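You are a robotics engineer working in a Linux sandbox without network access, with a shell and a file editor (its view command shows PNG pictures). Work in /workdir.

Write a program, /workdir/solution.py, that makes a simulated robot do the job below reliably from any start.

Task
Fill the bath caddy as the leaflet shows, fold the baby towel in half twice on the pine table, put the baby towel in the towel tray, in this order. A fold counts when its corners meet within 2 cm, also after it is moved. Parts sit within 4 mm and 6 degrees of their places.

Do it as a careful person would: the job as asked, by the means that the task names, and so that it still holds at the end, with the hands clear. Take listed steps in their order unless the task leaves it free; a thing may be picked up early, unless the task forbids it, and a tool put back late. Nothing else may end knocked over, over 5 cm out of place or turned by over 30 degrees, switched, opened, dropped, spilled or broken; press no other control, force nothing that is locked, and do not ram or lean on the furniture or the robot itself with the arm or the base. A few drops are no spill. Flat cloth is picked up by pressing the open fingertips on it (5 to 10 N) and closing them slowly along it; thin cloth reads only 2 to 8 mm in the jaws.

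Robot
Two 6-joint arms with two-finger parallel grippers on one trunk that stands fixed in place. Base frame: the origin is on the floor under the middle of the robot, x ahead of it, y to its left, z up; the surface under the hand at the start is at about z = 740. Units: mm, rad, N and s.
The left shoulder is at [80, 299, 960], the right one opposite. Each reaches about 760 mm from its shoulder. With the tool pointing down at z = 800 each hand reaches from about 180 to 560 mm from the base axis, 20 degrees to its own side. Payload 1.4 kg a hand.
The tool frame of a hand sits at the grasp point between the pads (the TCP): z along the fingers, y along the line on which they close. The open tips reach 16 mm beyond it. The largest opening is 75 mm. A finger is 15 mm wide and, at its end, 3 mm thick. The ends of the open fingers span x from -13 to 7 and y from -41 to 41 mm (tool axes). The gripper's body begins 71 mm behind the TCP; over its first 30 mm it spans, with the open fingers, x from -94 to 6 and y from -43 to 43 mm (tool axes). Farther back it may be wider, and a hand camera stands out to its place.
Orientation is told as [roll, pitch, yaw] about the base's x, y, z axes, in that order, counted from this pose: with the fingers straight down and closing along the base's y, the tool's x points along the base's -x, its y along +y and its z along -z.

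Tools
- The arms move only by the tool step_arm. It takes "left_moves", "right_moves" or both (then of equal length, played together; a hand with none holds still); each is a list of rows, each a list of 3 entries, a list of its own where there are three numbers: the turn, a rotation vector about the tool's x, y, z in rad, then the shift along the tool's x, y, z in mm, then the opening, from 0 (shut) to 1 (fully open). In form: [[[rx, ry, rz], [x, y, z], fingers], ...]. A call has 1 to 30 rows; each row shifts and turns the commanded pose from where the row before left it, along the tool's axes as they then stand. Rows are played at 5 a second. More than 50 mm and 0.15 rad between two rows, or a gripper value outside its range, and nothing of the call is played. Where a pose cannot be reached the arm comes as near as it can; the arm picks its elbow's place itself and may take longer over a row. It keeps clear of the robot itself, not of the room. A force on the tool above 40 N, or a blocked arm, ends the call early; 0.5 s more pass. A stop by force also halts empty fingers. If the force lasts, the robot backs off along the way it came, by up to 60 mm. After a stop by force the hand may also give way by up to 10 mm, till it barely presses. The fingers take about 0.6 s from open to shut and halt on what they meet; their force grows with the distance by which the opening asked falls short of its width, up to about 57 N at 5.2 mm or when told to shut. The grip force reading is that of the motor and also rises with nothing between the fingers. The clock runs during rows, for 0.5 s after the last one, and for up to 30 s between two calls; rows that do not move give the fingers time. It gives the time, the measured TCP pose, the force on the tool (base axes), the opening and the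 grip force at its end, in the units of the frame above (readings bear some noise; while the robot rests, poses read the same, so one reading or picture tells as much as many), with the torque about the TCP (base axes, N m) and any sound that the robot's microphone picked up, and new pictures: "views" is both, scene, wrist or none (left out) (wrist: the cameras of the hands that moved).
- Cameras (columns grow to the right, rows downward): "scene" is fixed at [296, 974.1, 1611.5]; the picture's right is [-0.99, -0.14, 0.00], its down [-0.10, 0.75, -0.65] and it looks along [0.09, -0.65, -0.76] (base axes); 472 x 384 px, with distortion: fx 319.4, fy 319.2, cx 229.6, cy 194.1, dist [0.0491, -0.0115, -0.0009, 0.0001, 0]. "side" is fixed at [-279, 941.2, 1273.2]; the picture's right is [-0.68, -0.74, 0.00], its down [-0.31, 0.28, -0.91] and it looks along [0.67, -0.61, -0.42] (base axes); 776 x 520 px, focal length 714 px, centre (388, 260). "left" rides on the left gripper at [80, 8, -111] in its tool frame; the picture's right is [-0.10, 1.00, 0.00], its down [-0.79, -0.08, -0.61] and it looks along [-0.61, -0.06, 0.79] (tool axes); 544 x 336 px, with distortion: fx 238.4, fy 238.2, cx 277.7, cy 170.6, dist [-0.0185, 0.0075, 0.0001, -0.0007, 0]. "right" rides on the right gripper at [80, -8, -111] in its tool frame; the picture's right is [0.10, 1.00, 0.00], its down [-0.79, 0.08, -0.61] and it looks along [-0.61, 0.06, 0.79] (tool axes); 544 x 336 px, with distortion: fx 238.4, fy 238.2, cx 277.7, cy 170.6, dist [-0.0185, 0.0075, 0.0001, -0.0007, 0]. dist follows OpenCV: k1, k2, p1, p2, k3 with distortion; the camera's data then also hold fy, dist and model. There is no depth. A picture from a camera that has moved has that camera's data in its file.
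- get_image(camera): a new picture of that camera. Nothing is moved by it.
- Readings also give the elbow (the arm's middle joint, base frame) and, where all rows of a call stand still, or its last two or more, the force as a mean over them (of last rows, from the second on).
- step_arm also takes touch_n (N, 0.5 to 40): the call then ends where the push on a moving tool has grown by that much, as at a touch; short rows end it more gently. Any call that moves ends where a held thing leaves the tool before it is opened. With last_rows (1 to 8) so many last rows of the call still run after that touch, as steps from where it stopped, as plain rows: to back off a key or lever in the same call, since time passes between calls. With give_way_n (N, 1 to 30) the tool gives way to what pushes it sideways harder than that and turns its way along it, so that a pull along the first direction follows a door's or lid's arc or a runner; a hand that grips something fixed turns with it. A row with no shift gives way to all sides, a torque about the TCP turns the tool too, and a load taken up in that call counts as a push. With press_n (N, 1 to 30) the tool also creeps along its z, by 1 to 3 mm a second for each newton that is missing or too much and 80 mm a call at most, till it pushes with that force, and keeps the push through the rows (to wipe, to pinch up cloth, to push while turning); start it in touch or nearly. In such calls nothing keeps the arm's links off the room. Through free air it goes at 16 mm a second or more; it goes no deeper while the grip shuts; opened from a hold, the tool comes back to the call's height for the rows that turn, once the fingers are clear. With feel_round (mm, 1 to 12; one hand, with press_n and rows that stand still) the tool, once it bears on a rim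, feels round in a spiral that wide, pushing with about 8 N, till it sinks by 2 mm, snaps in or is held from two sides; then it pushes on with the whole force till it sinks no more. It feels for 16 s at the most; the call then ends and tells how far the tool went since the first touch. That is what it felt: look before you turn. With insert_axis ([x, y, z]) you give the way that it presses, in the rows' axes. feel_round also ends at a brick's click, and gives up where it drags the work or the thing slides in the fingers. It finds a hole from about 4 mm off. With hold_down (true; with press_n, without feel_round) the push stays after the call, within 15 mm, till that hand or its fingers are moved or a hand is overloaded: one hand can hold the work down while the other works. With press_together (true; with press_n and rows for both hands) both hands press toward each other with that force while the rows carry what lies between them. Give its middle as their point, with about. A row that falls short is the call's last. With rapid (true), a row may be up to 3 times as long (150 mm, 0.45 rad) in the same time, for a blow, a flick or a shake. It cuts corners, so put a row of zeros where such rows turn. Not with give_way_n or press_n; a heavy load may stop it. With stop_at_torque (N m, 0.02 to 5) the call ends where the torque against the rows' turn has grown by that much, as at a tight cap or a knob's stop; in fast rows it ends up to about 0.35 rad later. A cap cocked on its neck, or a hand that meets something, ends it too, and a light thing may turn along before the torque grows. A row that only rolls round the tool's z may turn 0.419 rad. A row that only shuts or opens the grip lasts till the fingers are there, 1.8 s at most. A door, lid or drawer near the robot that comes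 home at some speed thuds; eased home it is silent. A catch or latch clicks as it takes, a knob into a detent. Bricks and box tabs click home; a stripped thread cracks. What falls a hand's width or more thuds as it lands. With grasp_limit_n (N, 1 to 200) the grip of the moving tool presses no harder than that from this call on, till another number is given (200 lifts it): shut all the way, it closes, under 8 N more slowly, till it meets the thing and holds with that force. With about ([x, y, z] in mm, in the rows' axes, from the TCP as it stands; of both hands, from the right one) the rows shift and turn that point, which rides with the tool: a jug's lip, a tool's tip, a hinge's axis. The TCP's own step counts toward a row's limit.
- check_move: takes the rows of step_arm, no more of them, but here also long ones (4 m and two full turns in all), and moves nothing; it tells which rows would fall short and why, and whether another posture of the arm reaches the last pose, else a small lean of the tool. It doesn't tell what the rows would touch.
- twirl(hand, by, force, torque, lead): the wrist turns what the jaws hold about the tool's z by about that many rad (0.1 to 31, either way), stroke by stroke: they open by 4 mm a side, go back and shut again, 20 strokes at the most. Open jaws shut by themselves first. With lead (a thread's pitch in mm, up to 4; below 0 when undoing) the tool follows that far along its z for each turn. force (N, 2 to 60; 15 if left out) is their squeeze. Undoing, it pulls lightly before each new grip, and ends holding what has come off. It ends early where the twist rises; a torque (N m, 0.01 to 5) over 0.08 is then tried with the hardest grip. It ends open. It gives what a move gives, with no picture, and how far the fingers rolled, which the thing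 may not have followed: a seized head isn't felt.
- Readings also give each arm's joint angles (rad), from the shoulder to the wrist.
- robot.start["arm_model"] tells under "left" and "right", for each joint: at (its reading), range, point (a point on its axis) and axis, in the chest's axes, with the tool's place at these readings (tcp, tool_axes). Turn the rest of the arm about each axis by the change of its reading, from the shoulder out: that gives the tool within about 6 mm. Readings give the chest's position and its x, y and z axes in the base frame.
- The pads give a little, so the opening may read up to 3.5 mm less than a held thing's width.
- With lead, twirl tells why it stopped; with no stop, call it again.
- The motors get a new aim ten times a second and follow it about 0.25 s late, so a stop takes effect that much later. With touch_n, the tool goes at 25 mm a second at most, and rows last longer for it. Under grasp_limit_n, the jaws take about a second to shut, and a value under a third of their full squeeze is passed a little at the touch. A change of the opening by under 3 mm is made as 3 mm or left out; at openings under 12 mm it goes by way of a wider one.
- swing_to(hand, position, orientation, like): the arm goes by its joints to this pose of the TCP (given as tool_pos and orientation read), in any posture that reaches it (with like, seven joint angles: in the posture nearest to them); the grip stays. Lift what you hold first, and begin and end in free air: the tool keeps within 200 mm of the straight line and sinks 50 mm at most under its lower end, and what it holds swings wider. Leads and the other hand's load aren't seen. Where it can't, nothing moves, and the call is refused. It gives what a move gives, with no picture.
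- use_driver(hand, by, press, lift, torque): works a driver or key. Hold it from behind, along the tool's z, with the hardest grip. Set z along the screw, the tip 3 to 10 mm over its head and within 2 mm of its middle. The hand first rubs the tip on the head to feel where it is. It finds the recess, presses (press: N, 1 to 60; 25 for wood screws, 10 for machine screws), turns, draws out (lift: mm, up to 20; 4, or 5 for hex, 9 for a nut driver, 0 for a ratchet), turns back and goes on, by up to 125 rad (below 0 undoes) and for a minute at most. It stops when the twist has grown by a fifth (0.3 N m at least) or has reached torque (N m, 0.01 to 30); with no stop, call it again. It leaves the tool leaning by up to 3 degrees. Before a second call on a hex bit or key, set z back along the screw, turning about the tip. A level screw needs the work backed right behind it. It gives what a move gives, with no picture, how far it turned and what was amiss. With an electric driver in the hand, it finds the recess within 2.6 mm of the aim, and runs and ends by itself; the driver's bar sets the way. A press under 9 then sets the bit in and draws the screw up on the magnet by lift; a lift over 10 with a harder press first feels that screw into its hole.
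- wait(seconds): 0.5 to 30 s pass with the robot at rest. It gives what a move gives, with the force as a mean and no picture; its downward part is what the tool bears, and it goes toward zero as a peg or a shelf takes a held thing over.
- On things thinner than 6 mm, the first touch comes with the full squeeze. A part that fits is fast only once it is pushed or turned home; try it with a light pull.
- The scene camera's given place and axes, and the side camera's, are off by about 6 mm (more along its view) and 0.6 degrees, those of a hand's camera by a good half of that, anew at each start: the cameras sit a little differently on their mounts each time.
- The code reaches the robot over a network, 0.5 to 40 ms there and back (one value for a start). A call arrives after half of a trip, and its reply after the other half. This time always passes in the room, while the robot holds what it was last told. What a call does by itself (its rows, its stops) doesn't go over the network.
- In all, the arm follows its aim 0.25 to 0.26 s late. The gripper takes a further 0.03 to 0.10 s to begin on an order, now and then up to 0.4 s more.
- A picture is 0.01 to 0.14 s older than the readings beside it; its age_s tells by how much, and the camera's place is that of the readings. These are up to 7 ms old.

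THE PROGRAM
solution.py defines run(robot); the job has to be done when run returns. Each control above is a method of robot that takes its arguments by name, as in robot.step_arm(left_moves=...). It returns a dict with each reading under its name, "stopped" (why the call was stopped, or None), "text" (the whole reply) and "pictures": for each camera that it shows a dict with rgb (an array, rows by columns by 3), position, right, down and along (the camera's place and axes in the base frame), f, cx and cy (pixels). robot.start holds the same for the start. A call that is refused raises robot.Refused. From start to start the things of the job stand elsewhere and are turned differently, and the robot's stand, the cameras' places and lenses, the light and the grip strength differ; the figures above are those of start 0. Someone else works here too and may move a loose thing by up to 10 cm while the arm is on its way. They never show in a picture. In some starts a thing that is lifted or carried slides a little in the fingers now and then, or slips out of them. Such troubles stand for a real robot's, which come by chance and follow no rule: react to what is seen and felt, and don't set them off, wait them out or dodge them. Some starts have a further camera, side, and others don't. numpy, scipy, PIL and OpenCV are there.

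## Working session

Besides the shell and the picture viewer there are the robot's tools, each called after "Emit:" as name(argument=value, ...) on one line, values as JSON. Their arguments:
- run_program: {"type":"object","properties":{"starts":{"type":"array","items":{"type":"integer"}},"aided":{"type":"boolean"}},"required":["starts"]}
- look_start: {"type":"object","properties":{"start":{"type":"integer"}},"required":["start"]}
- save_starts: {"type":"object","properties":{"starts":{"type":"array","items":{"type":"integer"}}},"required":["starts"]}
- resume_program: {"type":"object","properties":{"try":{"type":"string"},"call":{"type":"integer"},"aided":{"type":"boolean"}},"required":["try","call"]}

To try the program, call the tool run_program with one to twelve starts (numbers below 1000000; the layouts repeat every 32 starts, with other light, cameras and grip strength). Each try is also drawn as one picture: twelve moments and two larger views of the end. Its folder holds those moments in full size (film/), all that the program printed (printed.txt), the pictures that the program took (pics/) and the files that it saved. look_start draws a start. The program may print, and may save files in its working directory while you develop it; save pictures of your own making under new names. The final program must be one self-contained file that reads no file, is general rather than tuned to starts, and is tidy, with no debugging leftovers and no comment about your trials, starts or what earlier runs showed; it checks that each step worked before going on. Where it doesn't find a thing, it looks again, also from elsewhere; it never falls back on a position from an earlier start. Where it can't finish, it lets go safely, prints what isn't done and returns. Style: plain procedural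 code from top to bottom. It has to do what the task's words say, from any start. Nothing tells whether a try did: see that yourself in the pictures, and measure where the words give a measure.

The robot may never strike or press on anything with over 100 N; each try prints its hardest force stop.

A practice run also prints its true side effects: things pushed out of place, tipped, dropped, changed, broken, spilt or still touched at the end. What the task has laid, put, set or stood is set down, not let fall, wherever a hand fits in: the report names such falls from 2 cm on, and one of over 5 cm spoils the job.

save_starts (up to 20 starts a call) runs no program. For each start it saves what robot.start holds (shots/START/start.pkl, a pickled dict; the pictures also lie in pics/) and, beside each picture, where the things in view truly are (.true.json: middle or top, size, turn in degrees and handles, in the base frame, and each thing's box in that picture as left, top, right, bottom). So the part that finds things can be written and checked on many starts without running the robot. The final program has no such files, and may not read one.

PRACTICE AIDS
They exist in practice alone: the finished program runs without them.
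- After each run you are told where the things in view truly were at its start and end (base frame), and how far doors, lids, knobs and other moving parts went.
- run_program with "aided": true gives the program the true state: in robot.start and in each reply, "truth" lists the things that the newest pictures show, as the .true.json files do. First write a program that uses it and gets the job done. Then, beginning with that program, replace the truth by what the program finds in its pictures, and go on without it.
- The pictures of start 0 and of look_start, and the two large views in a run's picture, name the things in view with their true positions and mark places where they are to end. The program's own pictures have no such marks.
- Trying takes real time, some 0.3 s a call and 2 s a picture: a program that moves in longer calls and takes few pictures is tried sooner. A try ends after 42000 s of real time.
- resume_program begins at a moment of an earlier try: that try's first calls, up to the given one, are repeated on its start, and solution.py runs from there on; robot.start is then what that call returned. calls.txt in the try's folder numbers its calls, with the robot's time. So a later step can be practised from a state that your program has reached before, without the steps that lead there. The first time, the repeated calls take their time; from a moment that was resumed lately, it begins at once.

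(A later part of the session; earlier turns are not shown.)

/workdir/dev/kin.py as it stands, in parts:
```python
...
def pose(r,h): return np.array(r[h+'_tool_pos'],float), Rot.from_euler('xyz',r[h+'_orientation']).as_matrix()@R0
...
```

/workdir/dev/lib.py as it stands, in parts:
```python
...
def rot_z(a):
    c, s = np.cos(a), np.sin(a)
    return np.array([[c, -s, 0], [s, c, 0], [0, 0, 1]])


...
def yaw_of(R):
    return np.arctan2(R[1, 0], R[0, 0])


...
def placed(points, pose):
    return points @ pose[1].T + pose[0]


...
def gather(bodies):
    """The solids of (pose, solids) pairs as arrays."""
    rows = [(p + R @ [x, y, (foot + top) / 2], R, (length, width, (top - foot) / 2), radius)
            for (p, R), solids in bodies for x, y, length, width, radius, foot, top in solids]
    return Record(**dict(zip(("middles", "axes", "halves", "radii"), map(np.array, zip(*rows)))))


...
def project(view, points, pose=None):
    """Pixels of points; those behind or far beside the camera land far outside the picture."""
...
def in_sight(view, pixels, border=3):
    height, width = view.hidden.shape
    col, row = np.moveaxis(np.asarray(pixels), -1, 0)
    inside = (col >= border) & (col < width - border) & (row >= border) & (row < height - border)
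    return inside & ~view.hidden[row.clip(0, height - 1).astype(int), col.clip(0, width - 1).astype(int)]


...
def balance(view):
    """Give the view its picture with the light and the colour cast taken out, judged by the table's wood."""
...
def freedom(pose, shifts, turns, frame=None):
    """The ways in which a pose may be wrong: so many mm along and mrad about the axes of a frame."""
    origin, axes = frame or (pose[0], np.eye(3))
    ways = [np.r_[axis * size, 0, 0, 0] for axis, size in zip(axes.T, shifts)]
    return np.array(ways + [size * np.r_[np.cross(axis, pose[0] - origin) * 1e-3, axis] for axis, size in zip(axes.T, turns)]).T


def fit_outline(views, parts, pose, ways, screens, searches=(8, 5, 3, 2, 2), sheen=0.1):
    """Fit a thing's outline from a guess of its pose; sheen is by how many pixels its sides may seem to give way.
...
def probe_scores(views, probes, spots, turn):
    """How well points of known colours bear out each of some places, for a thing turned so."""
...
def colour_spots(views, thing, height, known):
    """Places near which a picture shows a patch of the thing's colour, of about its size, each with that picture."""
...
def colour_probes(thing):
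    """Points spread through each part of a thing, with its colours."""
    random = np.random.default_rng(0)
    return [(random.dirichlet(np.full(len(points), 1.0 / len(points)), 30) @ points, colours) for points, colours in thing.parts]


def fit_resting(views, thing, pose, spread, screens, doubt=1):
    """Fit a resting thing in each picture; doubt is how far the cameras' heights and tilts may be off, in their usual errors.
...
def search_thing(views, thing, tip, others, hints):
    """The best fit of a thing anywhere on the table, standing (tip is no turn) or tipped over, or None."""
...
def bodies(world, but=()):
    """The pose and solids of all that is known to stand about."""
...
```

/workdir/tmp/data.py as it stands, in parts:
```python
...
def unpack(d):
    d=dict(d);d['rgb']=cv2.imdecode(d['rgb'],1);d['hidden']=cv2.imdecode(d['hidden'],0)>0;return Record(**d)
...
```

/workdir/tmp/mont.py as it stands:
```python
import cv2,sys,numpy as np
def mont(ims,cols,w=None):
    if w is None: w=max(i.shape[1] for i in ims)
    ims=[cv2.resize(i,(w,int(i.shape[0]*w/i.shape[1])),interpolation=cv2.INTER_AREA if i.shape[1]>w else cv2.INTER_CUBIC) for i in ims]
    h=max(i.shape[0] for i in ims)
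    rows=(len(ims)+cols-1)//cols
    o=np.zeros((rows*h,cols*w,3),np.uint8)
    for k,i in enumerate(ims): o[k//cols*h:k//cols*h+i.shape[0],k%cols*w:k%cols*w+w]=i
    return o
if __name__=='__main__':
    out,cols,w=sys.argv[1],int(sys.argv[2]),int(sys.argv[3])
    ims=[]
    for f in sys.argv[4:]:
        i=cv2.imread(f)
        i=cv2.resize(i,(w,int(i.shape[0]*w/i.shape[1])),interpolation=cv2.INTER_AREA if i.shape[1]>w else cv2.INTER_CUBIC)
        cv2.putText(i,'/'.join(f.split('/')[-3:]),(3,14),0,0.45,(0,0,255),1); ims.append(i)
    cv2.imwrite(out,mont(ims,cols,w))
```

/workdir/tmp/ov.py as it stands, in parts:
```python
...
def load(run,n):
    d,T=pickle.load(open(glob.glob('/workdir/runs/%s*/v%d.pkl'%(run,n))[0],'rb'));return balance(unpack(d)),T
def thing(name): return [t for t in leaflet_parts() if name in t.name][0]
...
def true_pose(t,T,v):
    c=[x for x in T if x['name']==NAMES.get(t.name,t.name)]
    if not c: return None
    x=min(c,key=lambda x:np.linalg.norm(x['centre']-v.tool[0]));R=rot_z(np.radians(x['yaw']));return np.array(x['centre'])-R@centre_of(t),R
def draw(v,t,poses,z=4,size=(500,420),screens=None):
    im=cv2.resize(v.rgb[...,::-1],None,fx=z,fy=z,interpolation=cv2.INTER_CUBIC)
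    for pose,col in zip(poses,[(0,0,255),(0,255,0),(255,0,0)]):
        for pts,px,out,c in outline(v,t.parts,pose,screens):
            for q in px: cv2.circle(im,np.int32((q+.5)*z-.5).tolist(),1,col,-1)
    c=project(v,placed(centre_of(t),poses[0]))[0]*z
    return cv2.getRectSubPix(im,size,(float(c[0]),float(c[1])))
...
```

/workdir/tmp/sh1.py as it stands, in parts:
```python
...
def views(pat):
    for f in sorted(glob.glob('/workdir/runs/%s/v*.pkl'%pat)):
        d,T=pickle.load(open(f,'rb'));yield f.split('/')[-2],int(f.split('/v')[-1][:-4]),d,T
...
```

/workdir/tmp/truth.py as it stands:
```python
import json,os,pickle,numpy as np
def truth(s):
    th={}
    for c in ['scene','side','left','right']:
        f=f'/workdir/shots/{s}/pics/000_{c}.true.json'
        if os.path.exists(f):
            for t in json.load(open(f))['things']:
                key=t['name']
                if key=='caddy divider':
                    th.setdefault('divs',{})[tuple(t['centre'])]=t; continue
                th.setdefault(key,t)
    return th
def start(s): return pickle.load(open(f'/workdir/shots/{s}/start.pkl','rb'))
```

```bash
cd /workdir && grep -n -E "hairb|survey" runs/130_start114/log.txt | head -20 | cut -c1-420; cat src/p4_things.py; ls runs/130_start114/ | head -20
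```

```text
1:survey 92 [('first', 'e3,1,-1 y0 t0/0'), ('secon', 'e1,-1,-0 y2 t0/0'), ('soap', 'e0,1,0 y1 t0/0'), ('cream', 'e-4,4,0 t0/0'), ('duck', 'e-3,2,-0 y-0 t0/0'), ('bath ', 'e-8,0,2 t0/0'), ('shamp', 'e-4,2,0 t0/0'), ('body ', 'e-5,1,1 t1/0'), ('massa', 'e3,2,1 t0/0'), ('hairb', 'e1,-9,0 y179 t0/0'), ('therm', 'e-3,1,-0 t0/0')] [700. 440. 740.]
193:== hairbrush mark 589
194:PLAN 589 hairbrush final c10 (0, 18) l-0.3 [205.  304.5 745. ]
195:  refit 593 hairbrush 0.62 s0.62 n58 e2,-10,-2 y-180 t0/0
196:  refit 596 hairbrush 0.65 s0.18 n45 e2,-10,-5 y174 t0/0
297:RECOVER 897 hairbrush it did not go into its place [226.6 310.2 909.1] [([208.0, 297.0, 805.0], 0, -76.0)]
299:  refit 917 hairbrush 0.23 s0.11 n53 e0,9,1 y180 t0/0
300:survey 942 [('hairb', 'None'), ('therm', 'e-0,4,1 t1/9')] [700. 440. 740.]

# ---------------------------------------------------------------- the things
# Each has its frame at the middle of its foot. A grip is the point that is held, how far the
# tips reach past it, the width there, the directions in which the jaws may close and how little
# it is liked. A release is a pose off the place that makes room for the hand, and how little it is liked.
# A thing with a socket stands in a hole; a flat one is set square by the jaws.

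FLOOR = 6.0
YAWS = 24
ANY_WAY, ACROSS_Y, ACROSS_X = range(YAWS), (0, YAWS // 2), (YAWS // 4, 3 * YAWS // 4)


def new_thing(name, place, parts, solids, grips, **traits):
    traits = dict(dict(alike=YAWS, socket=False, flat=False, rim=34.0, foot=0.0, stand=None, squeeze=35.0, sway=(12, 8, 25), releases=[], fallen=[rot_x(np.pi / 2)]), **traits)
    return Record(name=name, place=np.array([*place, FLOOR]), parts=parts, solids=solids, grips=grips,
                  points=np.vstack([points for points, _ in parts]), pose=None, placed=False, askew=False, alarms=0, spurned=[], **traits)


def bottle(name, colours, x, r, h):
    body = turned((2.7, 0.955 * r), (h - 40, 0.965 * r), (h - 31, 0.73 * r + 2.7), (h - 23.5, 0.36 * r + 6.4), (h - 18, 9.7))
    return new_thing(name, (x, 40), [(body, colours), (turned((h - 18, 12), (h - 2, 12), (h, 10)), "white")],
                     [(0, 0, r, r, r, 0, h - 32), (0, 0, *[r / 2 + 6.5] * 3, 0, h - 22), (0, 0, 12, 12, 12, 0, h)],
                     [((0, 0, z), 11, 2 * r, ANY_WAY, 0) for z in range(max(h - 48, 54), 52, -16)] + [((0, 0, h - 9), 8, 24, ANY_WAY, 4)], socket=True)


def divider(name, x):
    return new_thing(name, (x, -29), [(plate(4, 73.2, 44.7) + 0.9 * UP, "teal")], [(0, 0, 2, 37, 0, 0, 46)],
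                     [((0, 0, 35), 14, 4, ACROSS_X, 0)], alike=2, socket=True, rim=27.0, foot=6.0, stand=(0, 0, 9, 28, 0, -6, 15),
                     squeeze=45.0, fallen=[rot_y(np.pi / 2)])


def on_edge(half_width, roll):
    """The release of a thing that stands on one long edge of its foot."""
    edge = np.array([0, -half_width * np.sign(roll), 0])
    return (edge - rot_x(roll) @ edge, rot_x(roll)), 1 + 20 * roll ** 2


def leaflet_parts():
    """The things for the caddy, in the leaflet's order."""
    body = np.maximum(oval((0, 0, 13.7), (25.5, 18.7, 18.4)), [-99, -99, 0])
    return [
        divider("first divider", -55), divider("second divider", 21),
        new_thing("soap", (-93, -29), [(block(52, 36, (0, 12, 1.5), (3, 12, 0.6), (12, 12, 0), (23, 12, 1.9)), "lilac")],
                  [(0, 0, 26, 18, 10, 0, 24)], [((0, 0, 12), 8, 36, ACROSS_Y, 0), ((0, 0, 16), 5, 36, ACROSS_Y, 2), ((0, 0, 14), 5, 52, ACROSS_X, 1),
                                                ((0, 0, 14), 6, 54, [k for k in ANY_WAY if k % 12 in (4, 5, 7, 8)], 4), ((0, 0, 19), 3, 36, ACROSS_Y, 12)],
                  alike=2, flat=True, squeeze=20.0, releases=[on_edge(16.5, roll) for roll in (-0.45, -0.3, -0.15, 0.15, 0.3, 0.45)]
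                  + [((lift * UP, rot_y(-0.11)), lift ** 2 / 18) for lift in (9, 13, 17)]),
        new_thing("cream jar", (-17, -29), [(turned((34, 22.7), (44, 22.7), (46, 20.5)), "red"), (turned((1.4, 22.1), (34, 22.1)), "white")],
                  [(0, 0, 23, 23, 23, 0, 47)], [((0, 0, 38), 10, 46, ANY_WAY, 0)], fallen=[rot_x(np.pi / 2), rot_x(np.pi)]),
        new_thing("duck", (59, -29), [(body, "yellow"), (oval((11, 0, 37), [12] * 3), "yellow"), (oval((-21.3, 0, 25.6), [5.6] * 3), "yellow"),
                                      (oval((25.3, 0, 34.8), (4.9, 5.8, 2.6)), "orange")],
                  [(0, 0, 26, 19, 19, 0, 27), (11, 0, 12, 12, 12, 0, 49)],
                  [((0, 0, 14), 10, 37, ACROSS_Y, 0), ((11, 0, 37), 6, 24, [k for k in ANY_WAY if k % 12 not in (4, 5, 6, 7, 8)], 12)],
                  alike=1, squeeze=8.0, sway=(16, 16, 150), fallen=[rot_x(1.4), rot_x(-1.4)]),
        bottle("bath foam bottle", "yellow white", -101, 20, 125), bottle("shampoo bottle", "blue", -45, 18.5, 118),
        bottle("body milk bottle", "pink white", 11, 17, 108), bottle("massage oil bottle", "green", 67, 15, 98),
        new_thing("hairbrush", (116, -35), [(oval((8.1, 0, 105), (8.1, 14, 14)), "white"), (oval((0, 0, 105), (6, 16, 16)), "beech"),
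                                            (turned((1, 7.2), (79, 7.3), (89, 5.3)), "beech")],
                  [(0, 0, 7.5, 7.5, 7.5, 0, 88), (4, 0, 11, 15, 6, 88, 120)], [((4, 0, 104), 14, 20, ACROSS_X, 0)],
                  alike=1, socket=True, sway=(50, 25, 25), foot=5.0, stand=(0, 31, 22, 52, 0, -5, 27), fallen=[rot_y(-np.pi / 2), rot_y(np.pi / 2)]),
        new_thing("thermometer", (116, 37), [(turned((9.5, 4.8), (13.5, 6.25), (99, 6.25), (102.5, 5), (104, 3.5)), "orange")], [(0, 0, 6.5, 6.5, 6.5, 0, 104)],
                  [((0, 0, 60), 12, 13, ANY_WAY, 0), ((0, 0, 88), 12, 13, ANY_WAY, 2)], socket=True, foot=5.0, stand=(0, 0, 22, 22, 22, -5, 27))]


CADDY_SOLIDS = [(0, 40, 133, 31, 0, 0, 40), (115, 0, 18, 71, 0, 0, 40), (0, -69, 133, 2, 0, 0, 33), (-131, 0, 2, 71, 0, 0, 33),
                *[(x, y, 7, 3.5, 0, 0, 33) for x in (-55, 21) for y in (-63.5, 5.5)]]
LEAFLET_SLOPE = 0.47
LEAFLET_SOLID = (100, 0, 100, 212, 0, 0, 300)
ROBOT_SOLIDS = [(40, 0, 135, 450, 0, 780, 878), (60, 300, 55, 55, 50, 860, 1000), (60, -300, 55, 55, 50, 860, 1000)]


def is_upright(pose):
    return pose[1][2, 2] > 0.97


def probe_scores(views, probes, spots, turn):
    """How well points of known colours bear out each of some places, for a thing turned so."""
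    total, count = np.zeros(len(spots)), np.full(len(spots), 0.4)
    for view in views:
        for points, colours in probes:
            pixels = project(view, spots[:, None] + points @ turn.T).reshape(len(spots), -1, 2)
            seen = in_sight(view, pixels) / (len(points) * len(probes))
            total += (sample(colour_map(view, colours), pixels) * seen).sum(1)
            count += seen.sum(1)
    return total / count


def grid(centre, half_x, half_y, step):
    return centre + np.array([[x, y, 0] for x in np.arange(-half_x, half_x + 1, step) for y in np.arange(-half_y, half_y + 1, step)])


def colour_spots(views, thing, height, known):
    """Places near which a picture shows a patch of the thing's colour, of about its size, each with that picture."""
    points, colours = thing.parts[0]
    size = np.sort(np.ptp(points, axis=0))[1:].prod()
    spots = []
    for view in views:
        patch = (colour_map(view, colours.split()[0]) > 0.5) & ~view.hidden
        _, _, stats, middles = cv2.connectedComponentsWithStats(cv2.morphologyEx(np.uint8(patch), cv2.MORPH_OPEN, np.ones((2, 2))))
        for area, spot in zip(stats[1:, 4], on_level(view, middles, TABLE + height)[1:]):
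            share = area * (np.linalg.norm(spot - view.p) / view.focal[0]) ** 2 / size
            if area > 14 and 0.06 < share < 5 and 130 < spot[0] < 860 and -150 < spot[1] < 1000:
                spots.append((min(share, 1) - screened(view.p, 3 * spot[None] - 2 * view.p, known)[0], spot, view))
    chosen = []
    for _, spot, view in sorted(spots, key=lambda item: -item[0]):
        if all(np.linalg.norm(spot - other) > 25 or view is not seen_in for other, seen_in in chosen):
            chosen.append((spot, view))
    return chosen[:18]


def colour_probes(thing):
    """Points spread through each part of a thing, with its colours."""
    random = np.random.default_rng(0)
    return [(random.dirichlet(np.full(len(points), 1.0 / len(points)), 30) @ points, colours) for points, colours in thing.parts]


def fit_resting(views, thing, pose, spread, screens, doubt=1):
    """Fit a resting thing in each picture; doubt is how far the cameras' heights and tilts may be off, in their usual errors.
    Gives the best picture's pose and share, the most points in sight, and how much all the pictures together speak for it."""
    tilt, rise = (5 * doubt, 1.5 * doubt) if is_upright(pose) else (120, 4)
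    fits = [fit_outline([view], thing.parts, pose, freedom(pose, [spread, spread, rise], [tilt, tilt, 150]), screens, (12, 8, 5, 3, 2, 2))
            for view in views if in_sight(view, project(view, placed(thing.points, pose))).any()]
    pose, share, _ = max(fits, key=lambda fit: (fit[1] - 0.3) * min(fit[2], 70), default=(pose, 0, 0))
    return Record(pose=pose, share=share, count=max((fit[2] for fit in fits), default=0),
                  support=sum((fit[1] - 0.3) * min(fit[2], 70) for fit in fits))


def search_thing(views, thing, tip, others, hints):
    """The best fit of a thing anywhere on the table, standing (tip is no turn) or tipped over, or None."""
    standing = tip[2, 2] > 0.9
    lift = thing.foot if standing else -(thing.points @ tip[2]).min()
    middle, solids = thing.parts[0][0].mean(0), gather(others)
    probes = colour_probes(thing)
    yaws = np.linspace(0, 2 * np.pi / (thing.alike if standing else 1), 1 if standing and thing.alike == YAWS else YAWS, endpoint=False)

    def is_free(pose):
        return clearance(np.array([[*placed(middle, pose), 0]]), solids) > 2

    guesses = []
    for spot, view in colour_spots(views, thing, lift + middle @ tip[2], solids) + [(spot, None) for spot in hints]:
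        options = []
        for turn in (rot_z(yaw) @ tip for yaw in yaws):
            spots = grid(np.r_[(spot - turn @ middle)[:2], TABLE + lift], *[21 if len(yaws) > 1 else 48] * 2, 3)
            scores = probe_scores(views, probes, spots, turn) + (probe_scores([view], probes, spots, turn) if view else 0.5)
            options.append((scores.max(), (spots[scores.argmax()], turn)))
        guesses += sorted((option for option in options if is_free(option[1])), key=lambda item: -item[0])[:3]
    fits = [fit_resting(views, thing, pose, 10, gather(others + [(pose, [thing.stand])]) if standing and thing.stand else solids)
            for score, pose in sorted(guesses, key=lambda item: -item[0])[:14] if score > 0.6]
    return max((fit for fit in fits if is_free(fit.pose) and fit.share > 0.45 and fit.support > 6), key=lambda fit: fit.support, default=None)


def find_leaflet(views):
    """The pose of the leaflet's foot: white above it, wood before and beside it."""
    margin = [[LEAFLET_SLOPE * z, y, z] for z in (7, 14) for y in range(-200, 201, 25)] + [[LEAFLET_SLOPE * z, y, z] for z in (40, 80, 120) for y in (-203, 203)]
    wood = [[-9, y, 0] for y in range(-200, 201, 25)] + [[x, y, 0] for x in (0, 5, 10, 15) for y in (-222, 222)]
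    probes = [(np.array(margin, float), "white"), (np.array(wood, float), "pine")]
    spots = grid(np.array([700, 400, TABLE]), 200, 300, 10)
    scores = [(probe_scores(views, probes, spots, rot_z(yaw)), yaw) for yaw in np.radians(np.arange(-36, 37, 3))]
    best, yaw = max(scores, key=lambda item: item[0].max())
    return (spots[best.argmax()], rot_z(yaw)), best.max()
calls.txt
film
film.png
land.txt
log.txt
pics
printed.txt
solution.py
state114.pkl
state157.pkl
state203.pkl
state257.pkl
state309.pkl
state397.pkl
state445.pkl
state500.pkl
state547.pkl
state589.pkl
v10.pkl
v100.pkl
```

```bash
cd /workdir && ls runs/130_start114/v*.pkl | sed 's/.*\/v//;s/.pkl//' | sort -n | tr '\n' ' ' | cut -c1-400; cat tmp/ov.py; cat src/p3_see.py
```

```text
4 7 10 13 16 19 22 25 28 32 35 38 41 44 47 50 55 59 63 67 71 75 79 83 87 91 96 100 104 108 112 117 120 124 128 131 134 137 142 157 160 163 166 171 174 177 180 186 203 206 209 212 216 219 223 226 245 252 257 261 264 267 271 274 277 280 297 304 309 313 316 319 323 326 330 333 351 358 363 366 369 373 377 392 397 401 404 407 413 416 420 423 429 445 448 451 457 463 466 469 472 477 500 503 506 510 514 5
from data import *
from mont import mont
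NAMES={'first divider':'caddy divider','second divider':'caddy divider','soap':'baby soap','duck':'little duck','thermometer':'bath thermometer','hairbrush':'baby hairbrush'}
def load(run,n):
    d,T=pickle.load(open(glob.glob('/workdir/runs/%s*/v%d.pkl'%(run,n))[0],'rb'));return balance(unpack(d)),T
def thing(name): return [t for t in leaflet_parts() if name in t.name][0]
def centre_of(thing):
    pts=np.vstack([p for p,_ in thing.parts]);c=pts.max(0)/2+(0.5 if 'jar' in thing.name else -.5 if 'brush' in thing.name else .2 if 'divider' in thing.name else 0)
    return c*[0,0,1]+([3,0,0] if 'brush' in thing.name else 0)
def true_pose(t,T,v):
    c=[x for x in T if x['name']==NAMES.get(t.name,t.name)]
    if not c: return None
    x=min(c,key=lambda x:np.linalg.norm(x['centre']-v.tool[0]));R=rot_z(np.radians(x['yaw']));return np.array(x['centre'])-R@centre_of(t),R
def draw(v,t,poses,z=4,size=(500,420),screens=None):
    im=cv2.resize(v.rgb[...,::-1],None,fx=z,fy=z,interpolation=cv2.INTER_CUBIC)
    for pose,col in zip(poses,[(0,0,255),(0,255,0),(255,0,0)]):
        for pts,px,out,c in outline(v,t.parts,pose,screens):
            for q in px: cv2.circle(im,np.int32((q+.5)*z-.5).tolist(),1,col,-1)
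    c=project(v,placed(centre_of(t),poses[0]))[0]*z
    return cv2.getRectSubPix(im,size,(float(c[0]),float(c[1])))
if __name__=='__main__':
    ims=[]
    for a in sys.argv[2:]:
        n,name=a.split(':');v,T=load(sys.argv[1],int(n));t=thing(name);p=true_pose(t,T,v)
        f=fit_outline([v],t.parts,p,freedom(p,[5,5,3],[5,5,50]),None)
        print(a,f[0][0]-p[0],f[1:]);ims.append(draw(v,t,[p,f[0]]))
    cv2.imwrite('/workdir/tmp/a.png',mont(ims,4))

# ------------------------------------------------------------ seeing things
# A thing is a list of convex parts, each with its corner points and its colours.

WOOD = np.float32([0.8, 0.675, 0.49])
HUES = {"yellow": (49, 9, 0.62), "orange": (21, 9, 0.66), "red": (0, 9, 0.52), "pink": (341, 11, 0.34),
        "lilac": (295, 50, 0.14), "blue": (216, 11, 0.42), "sky": (196, 14, 0.25), "teal": (165, 28, 0.24),
        "green": (108, 24, 0.42), "purple": (267, 22, 0.17), "beech": (32, 7, 0.47), "pine": (35, 9, 0.24)}


def ramp(values, middle, width):
    return np.clip((values - middle) / width + 0.5, 0, 1)


def balance(view):
    """Give the view its picture with the light and the colour cast taken out, judged by the table's wood."""
    soft = cv2.GaussianBlur(view.rgb.astype(np.float32), (0, 0), 0.6) / 255
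    hue, saturation, value = cv2.split(cv2.cvtColor(soft, cv2.COLOR_RGB2HSV))
    wood = (hue > 22) & (hue < 48) & (saturation > 0.25) & (saturation < 0.62) & (value > 0.25) & ~view.hidden
    if (wood & (value < 0.97)).sum() > 1500:
        wood &= value < 0.97
    wood &= value > 0.8 * np.percentile(value[wood], 60) if wood.sum() > 500 else False
    view.image = soft * (WOOD / np.median(soft[wood], 0) if wood.any() else 1)
    view.hsv, view.maps = cv2.split(cv2.cvtColor(view.image, cv2.COLOR_RGB2HSV)), {}
    return view


def colour_map(view, colours, roughly=False):
    """How much each pixel has the first of some colours; the others count half."""
    if (colours, roughly) not in view.maps:
        hue, saturation, value = view.hsv
        if " " in colours:
            first, other = colours.split(" ", 1)
            chart = np.maximum(colour_map(view, first, roughly), 0.5 * colour_map(view, other))
        elif colours == "white":
            chart = ramp(-saturation, -0.28 if roughly else -0.2, 0.1) * ramp(value, 0.42, 0.15)
        else:
            middle, width, least = np.multiply(HUES[colours], (1, 1, 0.55)) + (0, 20, 0) if roughly else HUES[colours]
            chart = ramp(-np.abs(wrap(hue - middle, 360)), -width, 6) * ramp(saturation, least, 0.12) * ramp(value, 0.14, 0.08)
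        view.maps[colours, roughly] = chart.astype(np.float32)
    return view.maps[colours, roughly]


def turned(*rings, sides=28):
    """The corner points of a turned shape with these (height, radius) rings."""
    angles = np.linspace(0, 2 * np.pi, sides, endpoint=False)
    return np.array([[r * np.cos(a), r * np.sin(a), z] for z, r in rings for a in angles]) * [1.003, 1.003, 1]


def oval(centre, radii):
    angles = np.linspace(-np.pi / 2, np.pi / 2, 11)
    return turned(*zip(np.sin(angles), np.cos(angles)), sides=20) * 1.005 * np.array(radii) + centre


def block(length, width, *rings):
    """The corner points of a box with these (height, corner radius, inset) rings."""
    return np.array([[np.sign(np.cos(a)) * (length / 2 - r) + (r - inset) * np.cos(a),
                      np.sign(np.sin(a)) * (width / 2 - r) + (r - inset) * np.sin(a), z]
                     for z, r, inset in rings
                     for a in (np.arange(4)[:, None] * np.pi / 2 + np.linspace(0.01, np.pi / 2 - 0.01, 5)).ravel()])


def plate(length, width, height):
    return np.array([[x * length / 2, y * width / 2, z] for x in (-1, 1) for y in (-1, 1) for z in (0, height)])


def facing(view, parts, pose):
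    """The parts, a plate as those of its faces that are not seen from behind or so slantwise that they shine."""
    points, colours = parts[0]
    if len(points) > 8:
        return parts
    eye = placed(view.p, invert(pose))
    faces = [points[list(face)] for face in ((1, 5, 7, 3), (0, 2, 6, 4), (0, 1, 3, 2), (4, 6, 7, 5), (0, 4, 5, 1), (2, 3, 7, 6))]
    return [(face, colours) for face in faces if unit(face.mean(0) - points.mean(0)) @ unit(eye - face.mean(0)) > 0.13]


def hulls(view, parts, pose):
    """For each part, the corner points that bound it in the picture, and their pixels."""
    found = []
    for points, _ in parts:
        local = (placed(points, pose) - view.p) @ view.R
        order = cv2.convexHull(np.float32(local[:, :2] / np.maximum(local[:, 2:], 1)), returnPoints=False)[:, 0]
        found.append((points[order], project(view, placed(points[order], pose))))
    return found


def silhouette(view, parts, pose, grow=0):
    mask = np.zeros(view.hidden.shape, np.uint8)
    for _, pixels in hulls(view, parts, pose):
        cv2.fillPoly(mask, [np.int32(pixels * 4)], 1, shift=2)
    return cv2.dilate(mask, np.ones((2 * grow + 1, 2 * grow + 1))) > 0


def outline(view, parts, pose, screens):
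    """For each part, points along the edges that it shows, their pixels, the way out of it and its colours."""
    parts = facing(view, parts, pose)
    rims = hulls(view, parts, pose)
    depths = [np.linalg.norm(placed(points.mean(0), pose) - view.p) for points, _ in parts]
    edges = []
    for k, (points, pixels) in enumerate(rims):
        points, pixels = np.vstack([points, points[:1]]), np.vstack([pixels, pixels[:1]])
        run = np.r_[0, np.cumsum(np.linalg.norm(np.diff(pixels, axis=0), axis=1) + 1e-6)]
        at = np.linspace(0, run[-1], int(np.clip(run[-1] / 2.5, 12, 160)), endpoint=False)
        points, before, after = (np.column_stack([np.interp(at + lead, run, axis, period=run[-1]) for axis in points.T])
                                 for lead in (0, -0.7, 0.7))
        pixels = project(view, placed(points, pose))
        along = project(view, placed(after, pose)) - project(view, placed(before, pose))
        outward = along[:, ::-1] * [1, -1] / (np.linalg.norm(along, axis=1)[:, None] + 1e-9)
        keep = in_sight(view, pixels, 4) & ~screened(view.p, placed(points, pose), screens)
        for j, (_, other) in enumerate(rims):
            if j != k and (depths[j] < depths[k] or parts[j][1] == parts[k][1]):
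                keep &= np.array([cv2.pointPolygonTest(np.float32(other), spot, True) < -0.8 for spot in pixels.tolist()])
        edges.append((points[keep], pixels[keep], outward[keep], parts[k][1]))
    return edges


def find_edges(view, colours, pixels, outward, search):
    """How far out from each pixel the picture shows the edge of a part, and how sure that is (0 to 1)."""
    offsets = np.arange(-search - 3, search + 3.01, 0.5)
    spots = pixels[:, None] + offsets[:, None] * outward[:, None]
    along = outward[:, None, ::-1] * [1, -1]
    profiles = sum(sample(view.image, spots + k * along) for k in (-1, 0, 1)) / 3
    change = np.linalg.norm(profiles[:, 7:-3] - profiles[:, 3:-7], axis=2)
    colour = np.array([sample(colour_map(view, colours), spots), 0.5 * sample(colour_map(view, colours, True), spots)])
    fitting = 0.15 + np.clip(np.maximum(colour[..., :-10], 0.8 * colour[..., 3:-7]) - colour[..., 10:], 0, 0.85).max(0)
    worth = np.minimum(change / 0.12, 1) * fitting
    peak = np.zeros(change.shape, bool)
    peak[:, 1:-1] = (change[:, 1:-1] >= change[:, :-2]) & (change[:, 1:-1] > change[:, 2:])
    k = (peak * worth * (1 + change) * (1 - 0.3 * np.abs(offsets[5:-5]) / search)).argmax(1).clip(1, change.shape[1] - 2)
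    i = np.arange(len(k))
    a, b, c = change[i, k - 1], change[i, k], change[i, k + 1]
    return offsets[5 + k] + 0.25 * np.clip((a - c) / (a - 2 * b + c - 1e-6), -1, 1), (peak * worth)[i, k]


def freedom(pose, shifts, turns, frame=None):
    """The ways in which a pose may be wrong: so many mm along and mrad about the axes of a frame."""
    origin, axes = frame or (pose[0], np.eye(3))
    ways = [np.r_[axis * size, 0, 0, 0] for axis, size in zip(axes.T, shifts)]
    return np.array(ways + [size * np.r_[np.cross(axis, pose[0] - origin) * 1e-3, axis] for axis, size in zip(axes.T, turns)]).T


def fit_outline(views, parts, pose, ways, screens, searches=(8, 5, 3, 2, 2), sheen=0.1):
    """Fit a thing's outline from a guess of its pose; sheen is by how many pixels its sides may seem to give way.
    Gives the pose, the share of the outline in sight that the pictures bear out, and the number of points in sight."""
    change = np.zeros(8)
    for search in searches:
        at = shifted(pose, ways @ change[:6])
        rows, gaps, weights, plain = [], [], [], []
        for view in views:
            for points, pixels, outward, colours in outline(view, parts, at, screens):
                if len(points):
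                    found, sure = find_edges(view, colours, pixels, outward, search)
                    moves = [((project(view, placed(points, shifted(at, 0.05 * e))) - pixels) * outward).sum(1) / 0.05 for e in np.eye(6)]
                    rows.append(np.c_[np.column_stack(moves) @ ways, np.full(len(sure), 0.3), sheen * outward[:, 0] ** 2])
                    gaps.append(rows[-1][:, 6:] @ change[6:] - found)
                    weights.append(sure)
                    plain.append(np.full(len(sure), 0.3 if colours == "beech" else 1))
        if sum(map(len, gaps)) < 12:
            return pose, 0.0, 0
        J, gaps, weights = np.vstack(rows), np.concatenate(gaps), np.concatenate(weights)
        step = robust_step(J, gaps, max(search / 3.5, 0.55), np.eye(8), change, weights / 2)[0]
        change += step
    agree = (np.abs(gaps + J @ step) < 1.1) * np.minimum(weights / 0.4, 1)
    return shifted(pose, ways @ change[:6]), np.average(agree, weights=np.concatenate(plain)), len(agree)
```

```bash
cd /workdir/tmp && cat > b1.py <<'E'
from ov import *
t=thing('hairbrush');ims=[]
for n in (79,83,87,91,593,596,600,603):
    try: v,T=load('130_start114',n)
    except Exception as e: print(n,e);continue
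    p=true_pose(t,T,v) or p
    fl=(p[0]+p[1]@[10,0,0],p[1]@rot_z(np.pi))
    out=[]
    for q in (p,fl):
        f=fit_outline([v],t.parts,q,freedom(q,[10,10,1.5],[5,5,150]),gather([(q,[t.stand])]),(12,8,5,3,2,2));out.append(f)
    print(n,[(np.round(f[0][0]-p[0],1),round(f[1],2),f[2]) for f in out])
    ims.append(draw(v,t,[f[0] for f in out],z=4,size=(300,300)))
cv2.imwrite('a.png',mont(ims,4))
E
python3 b1.py
```

```text
79 [(array([0., 0., 0.]), 0.0, 0), (array([ 3.4, -9.4,  0. ]), 0.0, 0)]
83 [(array([0., 0., 0.]), 0.0, 0), (array([ 3.4, -9.4,  0. ]), 0.0, 0)]
87 [(array([0., 0., 0.]), 0.0, 0), (array([ 3.4, -9.4,  0. ]), 0.0, 0)]
91 [(array([0., 0., 0.]), 0.0, 0), (array([ 3.4, -9.4,  0. ]), 0.0, 0)]
593 [(array([-2.1,  0.2, -0.4]), np.float64(0.81), 46), (array([  3.8, -15.1,  -0.4]), np.float64(0.61), 58)]
596 [(array([-1.7,  0.3, -0.5]), np.float64(0.88), 44), (array([  4.1, -15. ,  -0.7]), np.float64(0.58), 68)]
600 [(array([-2. ,  5.6,  0.3]), np.float64(0.63), 41), (array([  3.3, -13.2,  -0. ]), np.float64(0.64), 51)]
603 [(array([-1.6,  5.6, -0.9]), np.float64(0.79), 47), (array([  2.6, -13.3,  -0.2]), np.float64(0.62), 53)]
```

View /workdir/tmp/a.png

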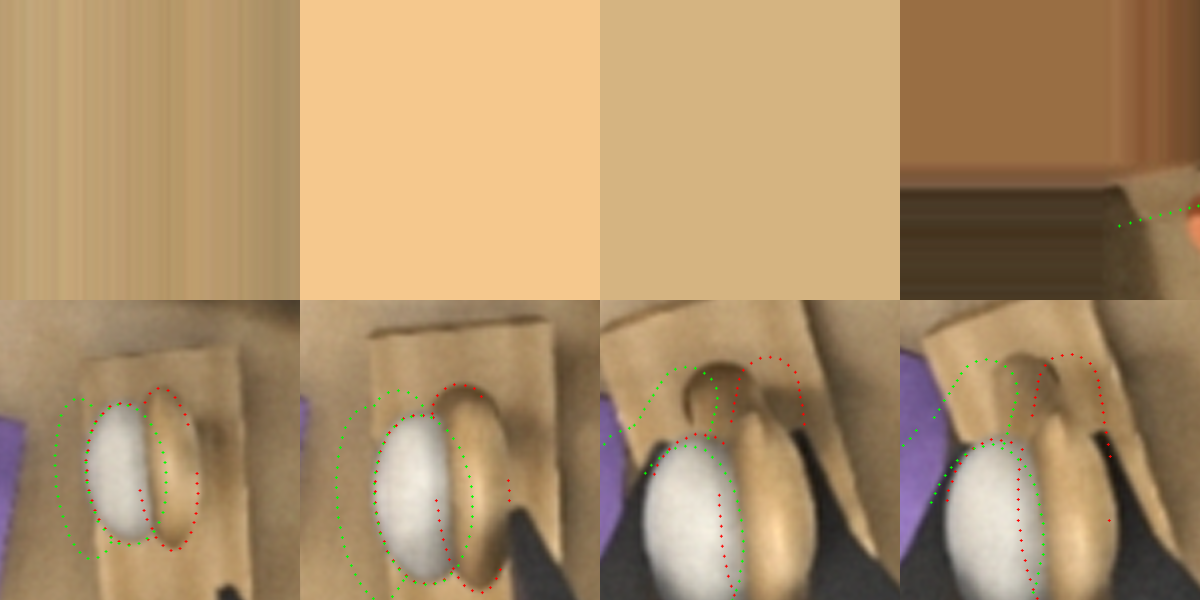

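```bash
cd /workdir/tmp && cat > b2.py <<'E'
from ov import *
import re
t=thing('hairbrush')
for d in sorted(glob.glob('/workdir/runs/130_*')+glob.glob('/workdir/runs/119_*')+glob.glob('/workdir/runs/093_*')):
    L=open(d+'/log.txt').read();ns=[int(x) for x in re.findall(r'refit (\d+) hairbrush',L)][:3];o=[]
    for n in ns:
        try: v,T=pickle.load(open(d+'/v%d.pkl'%n,'rb'));v=balance(unpack(v))
        except Exception: continue
        p=true_pose(t,T,v)
        if p is None: continue
        fl=(p[0]+p[1]@[16.2,0,0],p[1]@rot_z(np.pi))
        a,b=[fit_resting([v],t,q,10,gather([(q,[t.stand])]),2) for q in (p,fl)]
        o.append('%.2f/%2.0f v %.2f/%2.0f'%(a.share,a.support,b.share,b.support))
    if o: print(d[-12:],' | '.join(o))
E
python3 b2.py
```

```text
/093_start11 0.83/37 v 0.53/16 | 0.79/34 v 0.48/13
/093_start12 0.88/26 v 0.49/11 | 0.89/33 v 0.57/18 | 0.45/11 v 0.44/10
/093_start13 0.81/35 v 0.55/18 | 0.69/28 v 0.29/-1
/093_start14 0.80/28 v 0.53/14 | 0.73/30 v 0.32/ 2
/093_start15 0.76/26 v 0.65/20 | 0.79/34 v 0.45/10 | 0.69/27 v 0.51/14
/093_start20 0.85/38 v 0.44/10 | 0.67/26 v 0.29/-1
/093_start23 0.71/23 v 0.37/ 4 | 0.72/30 v 0.43/ 9
/093_start34 0.84/31 v 0.60/18 | 0.76/32 v 0.41/ 8 | 0.83/35 v 0.57/18
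s/093_start6 0.85/26 v 0.56/16 | 0.85/36 v 0.55/18 | 0.73/30 v 0.52/15
s/093_start8 0.87/40 v 0.51/15 | 0.82/37 v 0.44/10
s/093_start9 0.76/23 v 0.66/21 | 0.73/28 v 0.51/14 | 0.68/27 v 0.51/15
/119_start29 0.75/26 v 0.55/15 | 0.79/34 v 0.50/14
/119_start33 0.65/24 v 0.47/12 | 0.67/26 v 0.31/ 1
/119_start36 0.79/34 v 0.55/17 | 0.74/31 v 0.44/10
/119_start37 0.81/30 v 0.56/15 | 0.79/34 v 0.50/14
/119_start51 0.79/34 v 0.47/12 | 0.82/36 v 0.45/11
/119_start54 0.83/29 v 0.51/13 | 0.79/28 v 0.59/20
/119_start71 0.58/16 v 0.60/18 | 0.57/19 v 0.45/10
/119_start72 0.78/33 v 0.52/15 | 0.76/32 v 0.41/ 8
/119_start75 0.82/36 v 0.55/18 | 0.68/26 v 0.31/ 1
/119_start79 0.81/29 v 0.55/15 | 0.76/32 v 0.58/20
/119_start84 0.85/38 v 0.45/10 | 0.64/24 v 0.33/ 2 | 0.74/30 v 0.47/12
/119_start87 0.82/31 v 0.34/ 3 | 0.81/35 v 0.33/ 2
130_start100 0.84/38 v 0.52/15 | 0.82/36 v 0.47/12
130_start101 0.79/28 v 0.50/12 | 0.69/27 v 0.43/ 9
130_start103 0.84/30 v 0.75/26 | 0.68/27 v 0.44/10
130_start104 0.81/35 v 0.56/18 | 0.74/31 v 0.50/14
130_start114 0.78/22 v 0.62/18 | 0.87/25 v 0.65/23 | 0.00/ 0 v 0.00/ 0
130_start115 0.00/ 0 v 0.00/ 0 | 0.88/28 v 0.22/-3 | 0.75/17 v 0.28/-0
130_start116 0.79/34 v 0.41/ 8 | 0.71/29 v 0.28/-1
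130_start119 0.65/21 v 0.34/ 3 | 0.62/23 v 0.33/ 2
130_start129 0.81/35 v 0.52/15 | 0.74/31 v 0.43/ 9
130_start133 0.83/31 v 0.60/18 | 0.80/35 v 0.52/15
/130_start99 0.83/37 v 0.32/ 1 | 0.69/28 v 0.35/ 4
```

```bash
cd /workdir/tmp && ls ../runs/130_start114/v*.pkl | sed 's/.*\/v//;s/.pkl//' | sort -n | tail -13 | tr '\n' ' '; grep -n "^def bodies" -A16 ../src/p5_plan.py; sed -n 1,200p ../dev/common.py | grep -n "def save_state" -A28; cat > b3.py <<'E'
from ov import *
t=thing('hairbrush');ims=[]
ns=sorted(int(f.split('/v')[-1][:-4]) for f in glob.glob('../runs/130_start114/v*.pkl'))
for n in [k for k in ns if 76<k<93 or k>912]:
    v,T=load('130_start114',n)
    p=true_pose(t,T,v)
    if p is None or not in_sight(v,project(v,placed(t.points,p))).any(): continue
    fl=(p[0]+p[1]@[16.2,0,0],p[1]@rot_z(np.pi))
    a,b=[fit_resting([v],t,q,10,gather([(q,[t.stand])]),1) for q in (p,fl)]
    print(n,'%.2f/%2.0f v %.2f/%2.0f'%(a.share,a.support,b.share,b.support))
    ims.append(draw(v,t,[a.pose],z=4,size=(250,250)))
cv2.imwrite('a.png',mont(ims,5))
E
python3 b3.py
```

```text
859 869 880 904 908 913 917 921 925 929 933 937 941 34:def bodies(world, but=()):
35-    """The pose and solids of all that is known to stand about."""
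36-    found = [((np.zeros(3), np.eye(3)), ROBOT_SOLIDS), (world.caddy, CADDY_SOLIDS), *world.stands.values()]
37-    if world.leaflet is not None:
38-        found.append(((world.leaflet[0], world.leaflet[1] @ rot_y(np.arctan(LEAFLET_SLOPE))), [LEAFLET_SOLID]))
39-    return found + [(thing.pose, thing.solids) for thing in world.things
40-                    if thing.pose is not None and all(thing is not other for other in but)]
41-
42-
43-def obstacles(world, but=()):
44-    return gather(bodies(world, but))
45-
46-
47-def in_caddy(world, point):
48-    return np.abs(placed(point, invert(world.caddy))[:2] / [133, 71]).max() < 1
49-
50-
9:def save_state(robot,L,Rt,extra=None):
10-    pickle.dump(([{k:v for k,v in vars(a).items() if k not in('robot','both')} for a in(L,Rt)],extra),open('state.pkl','wb'))
11-def load_state(robot,path):
12-    d,extra=pickle.load(open(path,'rb'));[x.setdefault('tilt',np.eye(3)) for x in d];return Record(robot=robot,**d[0]),Record(robot=robot,**d[1]),extra
13-def setup(robot):
14-    L,Rt=new_arms(robot)
15-    swing(Rt,motors_for(Rt,[300,-330,1000],tool_axes(0,.1)))
16-    cad=find_caddy(L);cad=calibrate(L,cad,[100,100,300],8)
17-    swing(L,motors_for(L,[200,600,1000],tool_axes(1.1,0)))
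18-    c2=calibrate(Rt,cad,[.5,.5,2],7)
19-    swing(Rt,motors_for(Rt,[300,-330,1000],tool_axes(0,.1)))
20-    return L,Rt,cad
21-def corners(robot,cam='side'):
22-    t=TR(robot,cam)['baby towel'];return np.array(t['own_corners'],float)
23-def jac(arm):
24-    p,R,points,axes=chain(arm,arm.q);return np.vstack([np.cross(axes,p-points).T,axes.T])
25-class Cap(BaseException): pass
26-class Counted:
27-    cap=1e9
28-    def __init__(s,r,n=0): s.r=r;s.n=n;s.start=r.start;s.Refused=r.Refused;s.arms=None;s.extra=None
29-    def __getattr__(s,k):
30-        f=getattr(s.r,k)
31-        def g(**kw):
32-            if s.n>s.cap: raise Cap()
33-            s.n+=1;s.last=f(**kw);return s.last
34-        return g
35-def mark(robot):
36-    pickle.dump(([{k:v for k,v in vars(a).items() if k not in('robot','both')} for a in robot.arms],Record(**{k:v for k,v in vars(robot.extra).items() if k!='arms'})),open('state%d.pkl'%robot.n,'wb'));return robot.n
37-def resume(robot,run,n):
925 0.76/19 v 0.49/10
941 0.57/ 6 v 0.21/-3
```

View /workdir/tmp/a.png

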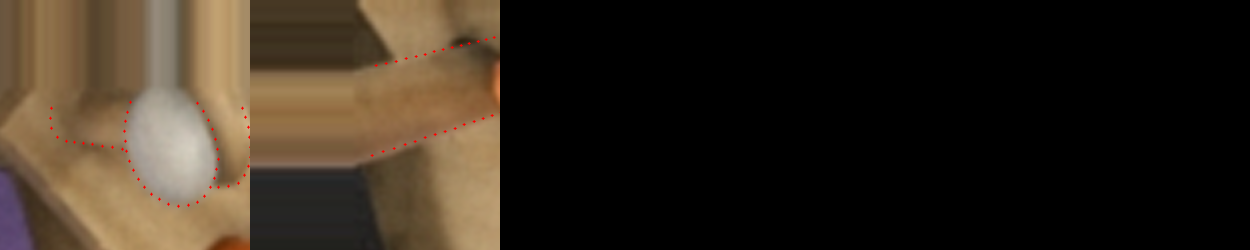

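```bash
cd /workdir/tmp && cat > b3.py <<'E'
from ov import *
t=thing('hairbrush');ims=[]
for n in (55,75,904,925):
    v,T=load('130_start114',n)
    p=true_pose(t,T,v);print(n,v.p.round(),p and p[0])
    if p:
        fl=(p[0]+p[1]@[16.2,0,0],p[1]@rot_z(np.pi))
        a,b=[fit_resting([v],t,q,10,gather([(q,[t.stand])]),1) for q in (p,fl)]
        print(n,'%.2f/%2.0f v %.2f/%2.0f'%(a.share,a.support,b.share,b.support))
    ims.append(v.rgb[...,::-1])
cv2.imwrite('a.png',mont(ims,2))
E
python3 b3.py
```

```text
55 [ 192.  340. 1105.] [201.97 318.82 744.96]
55 0.78/23 v 0.57/14
75 [ 163.  201. 1111.] [201.97 318.82 744.96]
75 0.00/ 0 v 0.36/ 2
904 [ 190.  340. 1106.] [207.27 299.91 744.96]
904 0.86/28 v 0.55/13
925 [ 161.  201. 1115.] [207.27 299.91 744.96]
925 0.76/19 v 0.49/10
```

View /workdir/tmp/a.png

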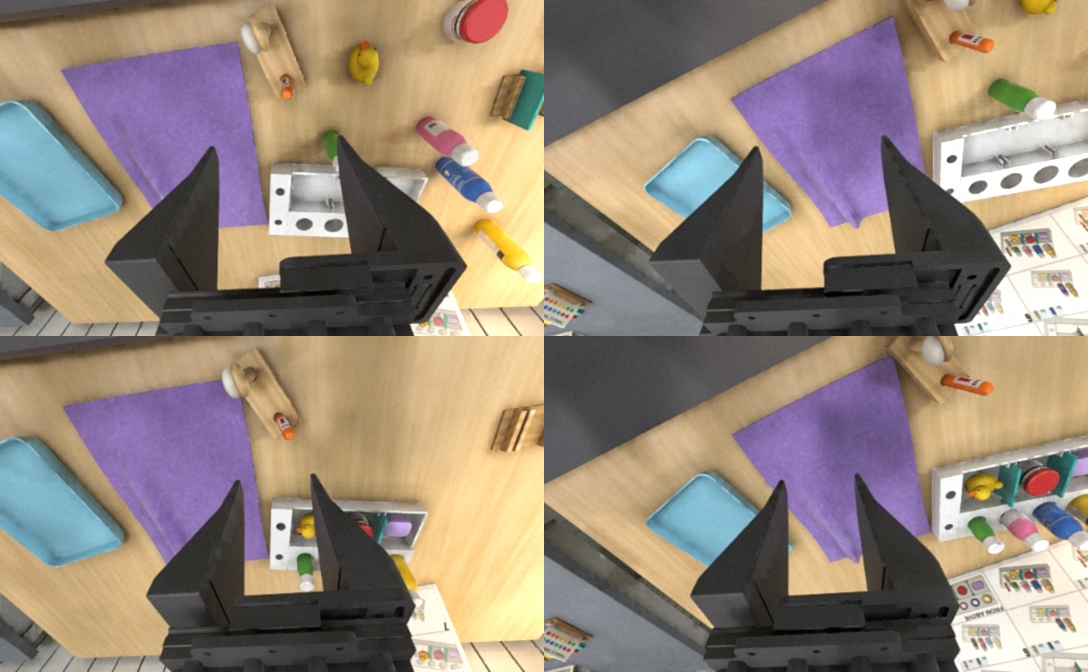

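```bash
cd /workdir/tmp && cat data.py | head -30; cat > b4.py <<'E'
from ov import *
import lib
V=[load('130_start114',n) for n in (55,59,63,67)];views=[v for v,T in V]
w=pickle.load(open('../runs/130_start114/state114.pkl','rb'))[1]
t=[x for x in w.things if x.name=='hairbrush'][0];t.pose=None;w.stands.pop('hairbrush')
p=true_pose(t,V[0][1],views[0]);print(p[0],np.degrees(yaw_of(p[1])))
print([(s.round(),[v is x for x in views].index(True)) for s,v in colour_spots(views,t,110,gather(bodies(w)))])
f=lib.fit_resting
def g(views,thing,pose,*a):
    r=f(views,thing,pose,*a);print(pose[0].round(),round(np.degrees(yaw_of(pose[1]))),'->',r.pose[0].round(),round(np.degrees(yaw_of(r.pose[1]))),round(r.share,2),round(r.support,1));return r
lib.fit_resting=g
beside = [p + 55 * rot_z(turn)[:, 0] for (p, _), _ in w.stands.values() for turn in np.arange(8) * np.pi / 4]
r=search_thing(views,t,np.eye(3),bodies(w),beside)
print([probe_scores([v],colour_probes(t),p[0][None],p[1]) for v in views],probe_scores(views,colour_probes(t),p[0][None],p[1]))
E
python3 b4.py
```

```text
import sys,pickle,glob,json,cv2,numpy as np,os
sys.path[:0]=['/workdir/tmp','/workdir/dev']
from lib import *
from truth import truth,start
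np.set_printoptions(precision=2,suppress=True,linewidth=200)
NAME={'yellow':'bath foam bottle','blue':'shampoo bottle','pink':'body milk bottle','green':'massage oil bottle','soap':'baby soap','jar':'cream jar','duck':'little duck','brush':'baby hairbrush','thermometer':'bath thermometer'}
def unpack(d):
    d=dict(d);d['rgb']=cv2.imdecode(d['rgb'],1);d['hidden']=cv2.imdecode(d['hidden'],0)>0;return Record(**d)
def pack(v):
    d={k:x for k,x in vars(v).items() if k in('rgb','hidden','p','R','focal','centre','dist','tool','angles')};d['rgb']=cv2.imencode('.png',v.rgb)[1];d['hidden']=cv2.imencode('.png',v.hidden.astype(np.uint8))[1];return d
def pose_of(t,name=''):
    R=rot_z(np.radians(t['yaw']));p=np.array([*t['centre'][:2],t['foot_top_z'][0]],float)
    if 'hairbrush' in t['name']: p-=R[:,0]*3
    return p,R
def poses(s):
    T=truth(s%32);o={k:pose_of(T[n]) for k,n in NAME.items() if n in T}
    for i,d in enumerate(T['divs'].values()): o['divider%d'%i]=pose_of(d)
    o['caddy']=pose_of(T['bath caddy']);return o
def pic(f):
    j=json.load(open(f[:-4]+'.json'));j['rgb']=cv2.imread(f)[...,::-1];return view_of(j)
def hand_views(s):
    f='/workdir/tmp/hv%d.pkl'%s
    if not os.path.exists(f):
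        d='/workdir/runs/044_start%d'%s;st=pickle.load(open(glob.glob(d+'/state*.pkl')[0],'rb'));L=Record(**st[0][0]);cad=st[1];out=[]
        for g in sorted(glob.glob(d+'/pics/*_left.png'))[1:10]:
            v=pic(g);v.hidden=gripper_mask(v.rgb);R=v.R@L.given_mount[1].T;p=v.p-R@L.given_mount[0]
            q=inverse(L,p+L.shift,R)
            if q is None: continue
            p,R=forward(L,q+L.offsets);v.p,v.R=p+R@L.mount[0],R@L.mount[1];v.tool=(p,R)
            (pc,Rc),sh,n,_=fit_caddy(v,cad,[4,4,4,8,8,8],(8,6,4,2,2))
[201.97 318.82 744.96] -70.0
[(array([383., 490., 850.]), 0), (array([812., 766., 850.]), 0), (array([537., 860., 850.]), 1), (array([808., 704., 850.]), 1), (array([795., 746., 850.]), 1), (array([809., 728., 850.]), 0), (array([780., 807., 850.]), 1), (array([376., 870., 850.]), 2), (array([203., 310., 850.]), 0), (array([460.,  19., 850.]), 3), (array([646., 708., 850.]), 3), (array([776., 811., 850.]), 3), (array([238.,  42., 850.]), 0), (array([193., 778., 850.]), 1), (array([424., -42., 850.]), 0), (array([412.,  50., 850.]), 0), (array([388.,  98., 850.]), 0), (array([422.,  13., 850.]), 0)]
[292. 673. 745.] 75 -> [292. 673. 745.] 75 0.0 -5.0
[291. 673. 745.] 90 -> [291. 673. 745.] 90 0.0 -2.4
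[291. 675. 745.] 105 -> [291. 675. 745.] 105 0.0 -3.8
[288. 674. 745.] 90 -> [288. 674. 745.] 90 0.0 -3.7
[285. 676. 745.] -90 -> [285. 676. 745.] -90 0.0 -6.4
[290. 673. 745.] 105 -> [290. 673. 745.] 105 0.0 -3.0
[293. 673. 745.] 60 -> [293. 673. 745.] 60 0.0 -5.0
[291. 674. 745.] -45 -> [291. 674. 745.] -45 0.0 -3.5
[295. 672. 745.] 75 -> [295. 672. 745.] 75 0.0 -5.7
[293. 641. 745.] 90 -> [292. 640. 745.] 85 0.32 -1.8
[296. 642. 745.] -75 -> [286. 646. 745.] -75 0.2 -9.8
[293. 642. 745.] 75 -> [296. 639. 745.] 74 0.34 0.3
[291. 684. 745.] 60 -> [291. 684. 745.] 60 0.0 -5.5
[287. 683. 745.] 90 -> [287. 683. 745.] 90 0.0 -3.4
[array([0.19]), array([0.]), array([0.]), array([0.])] [0.19]
```

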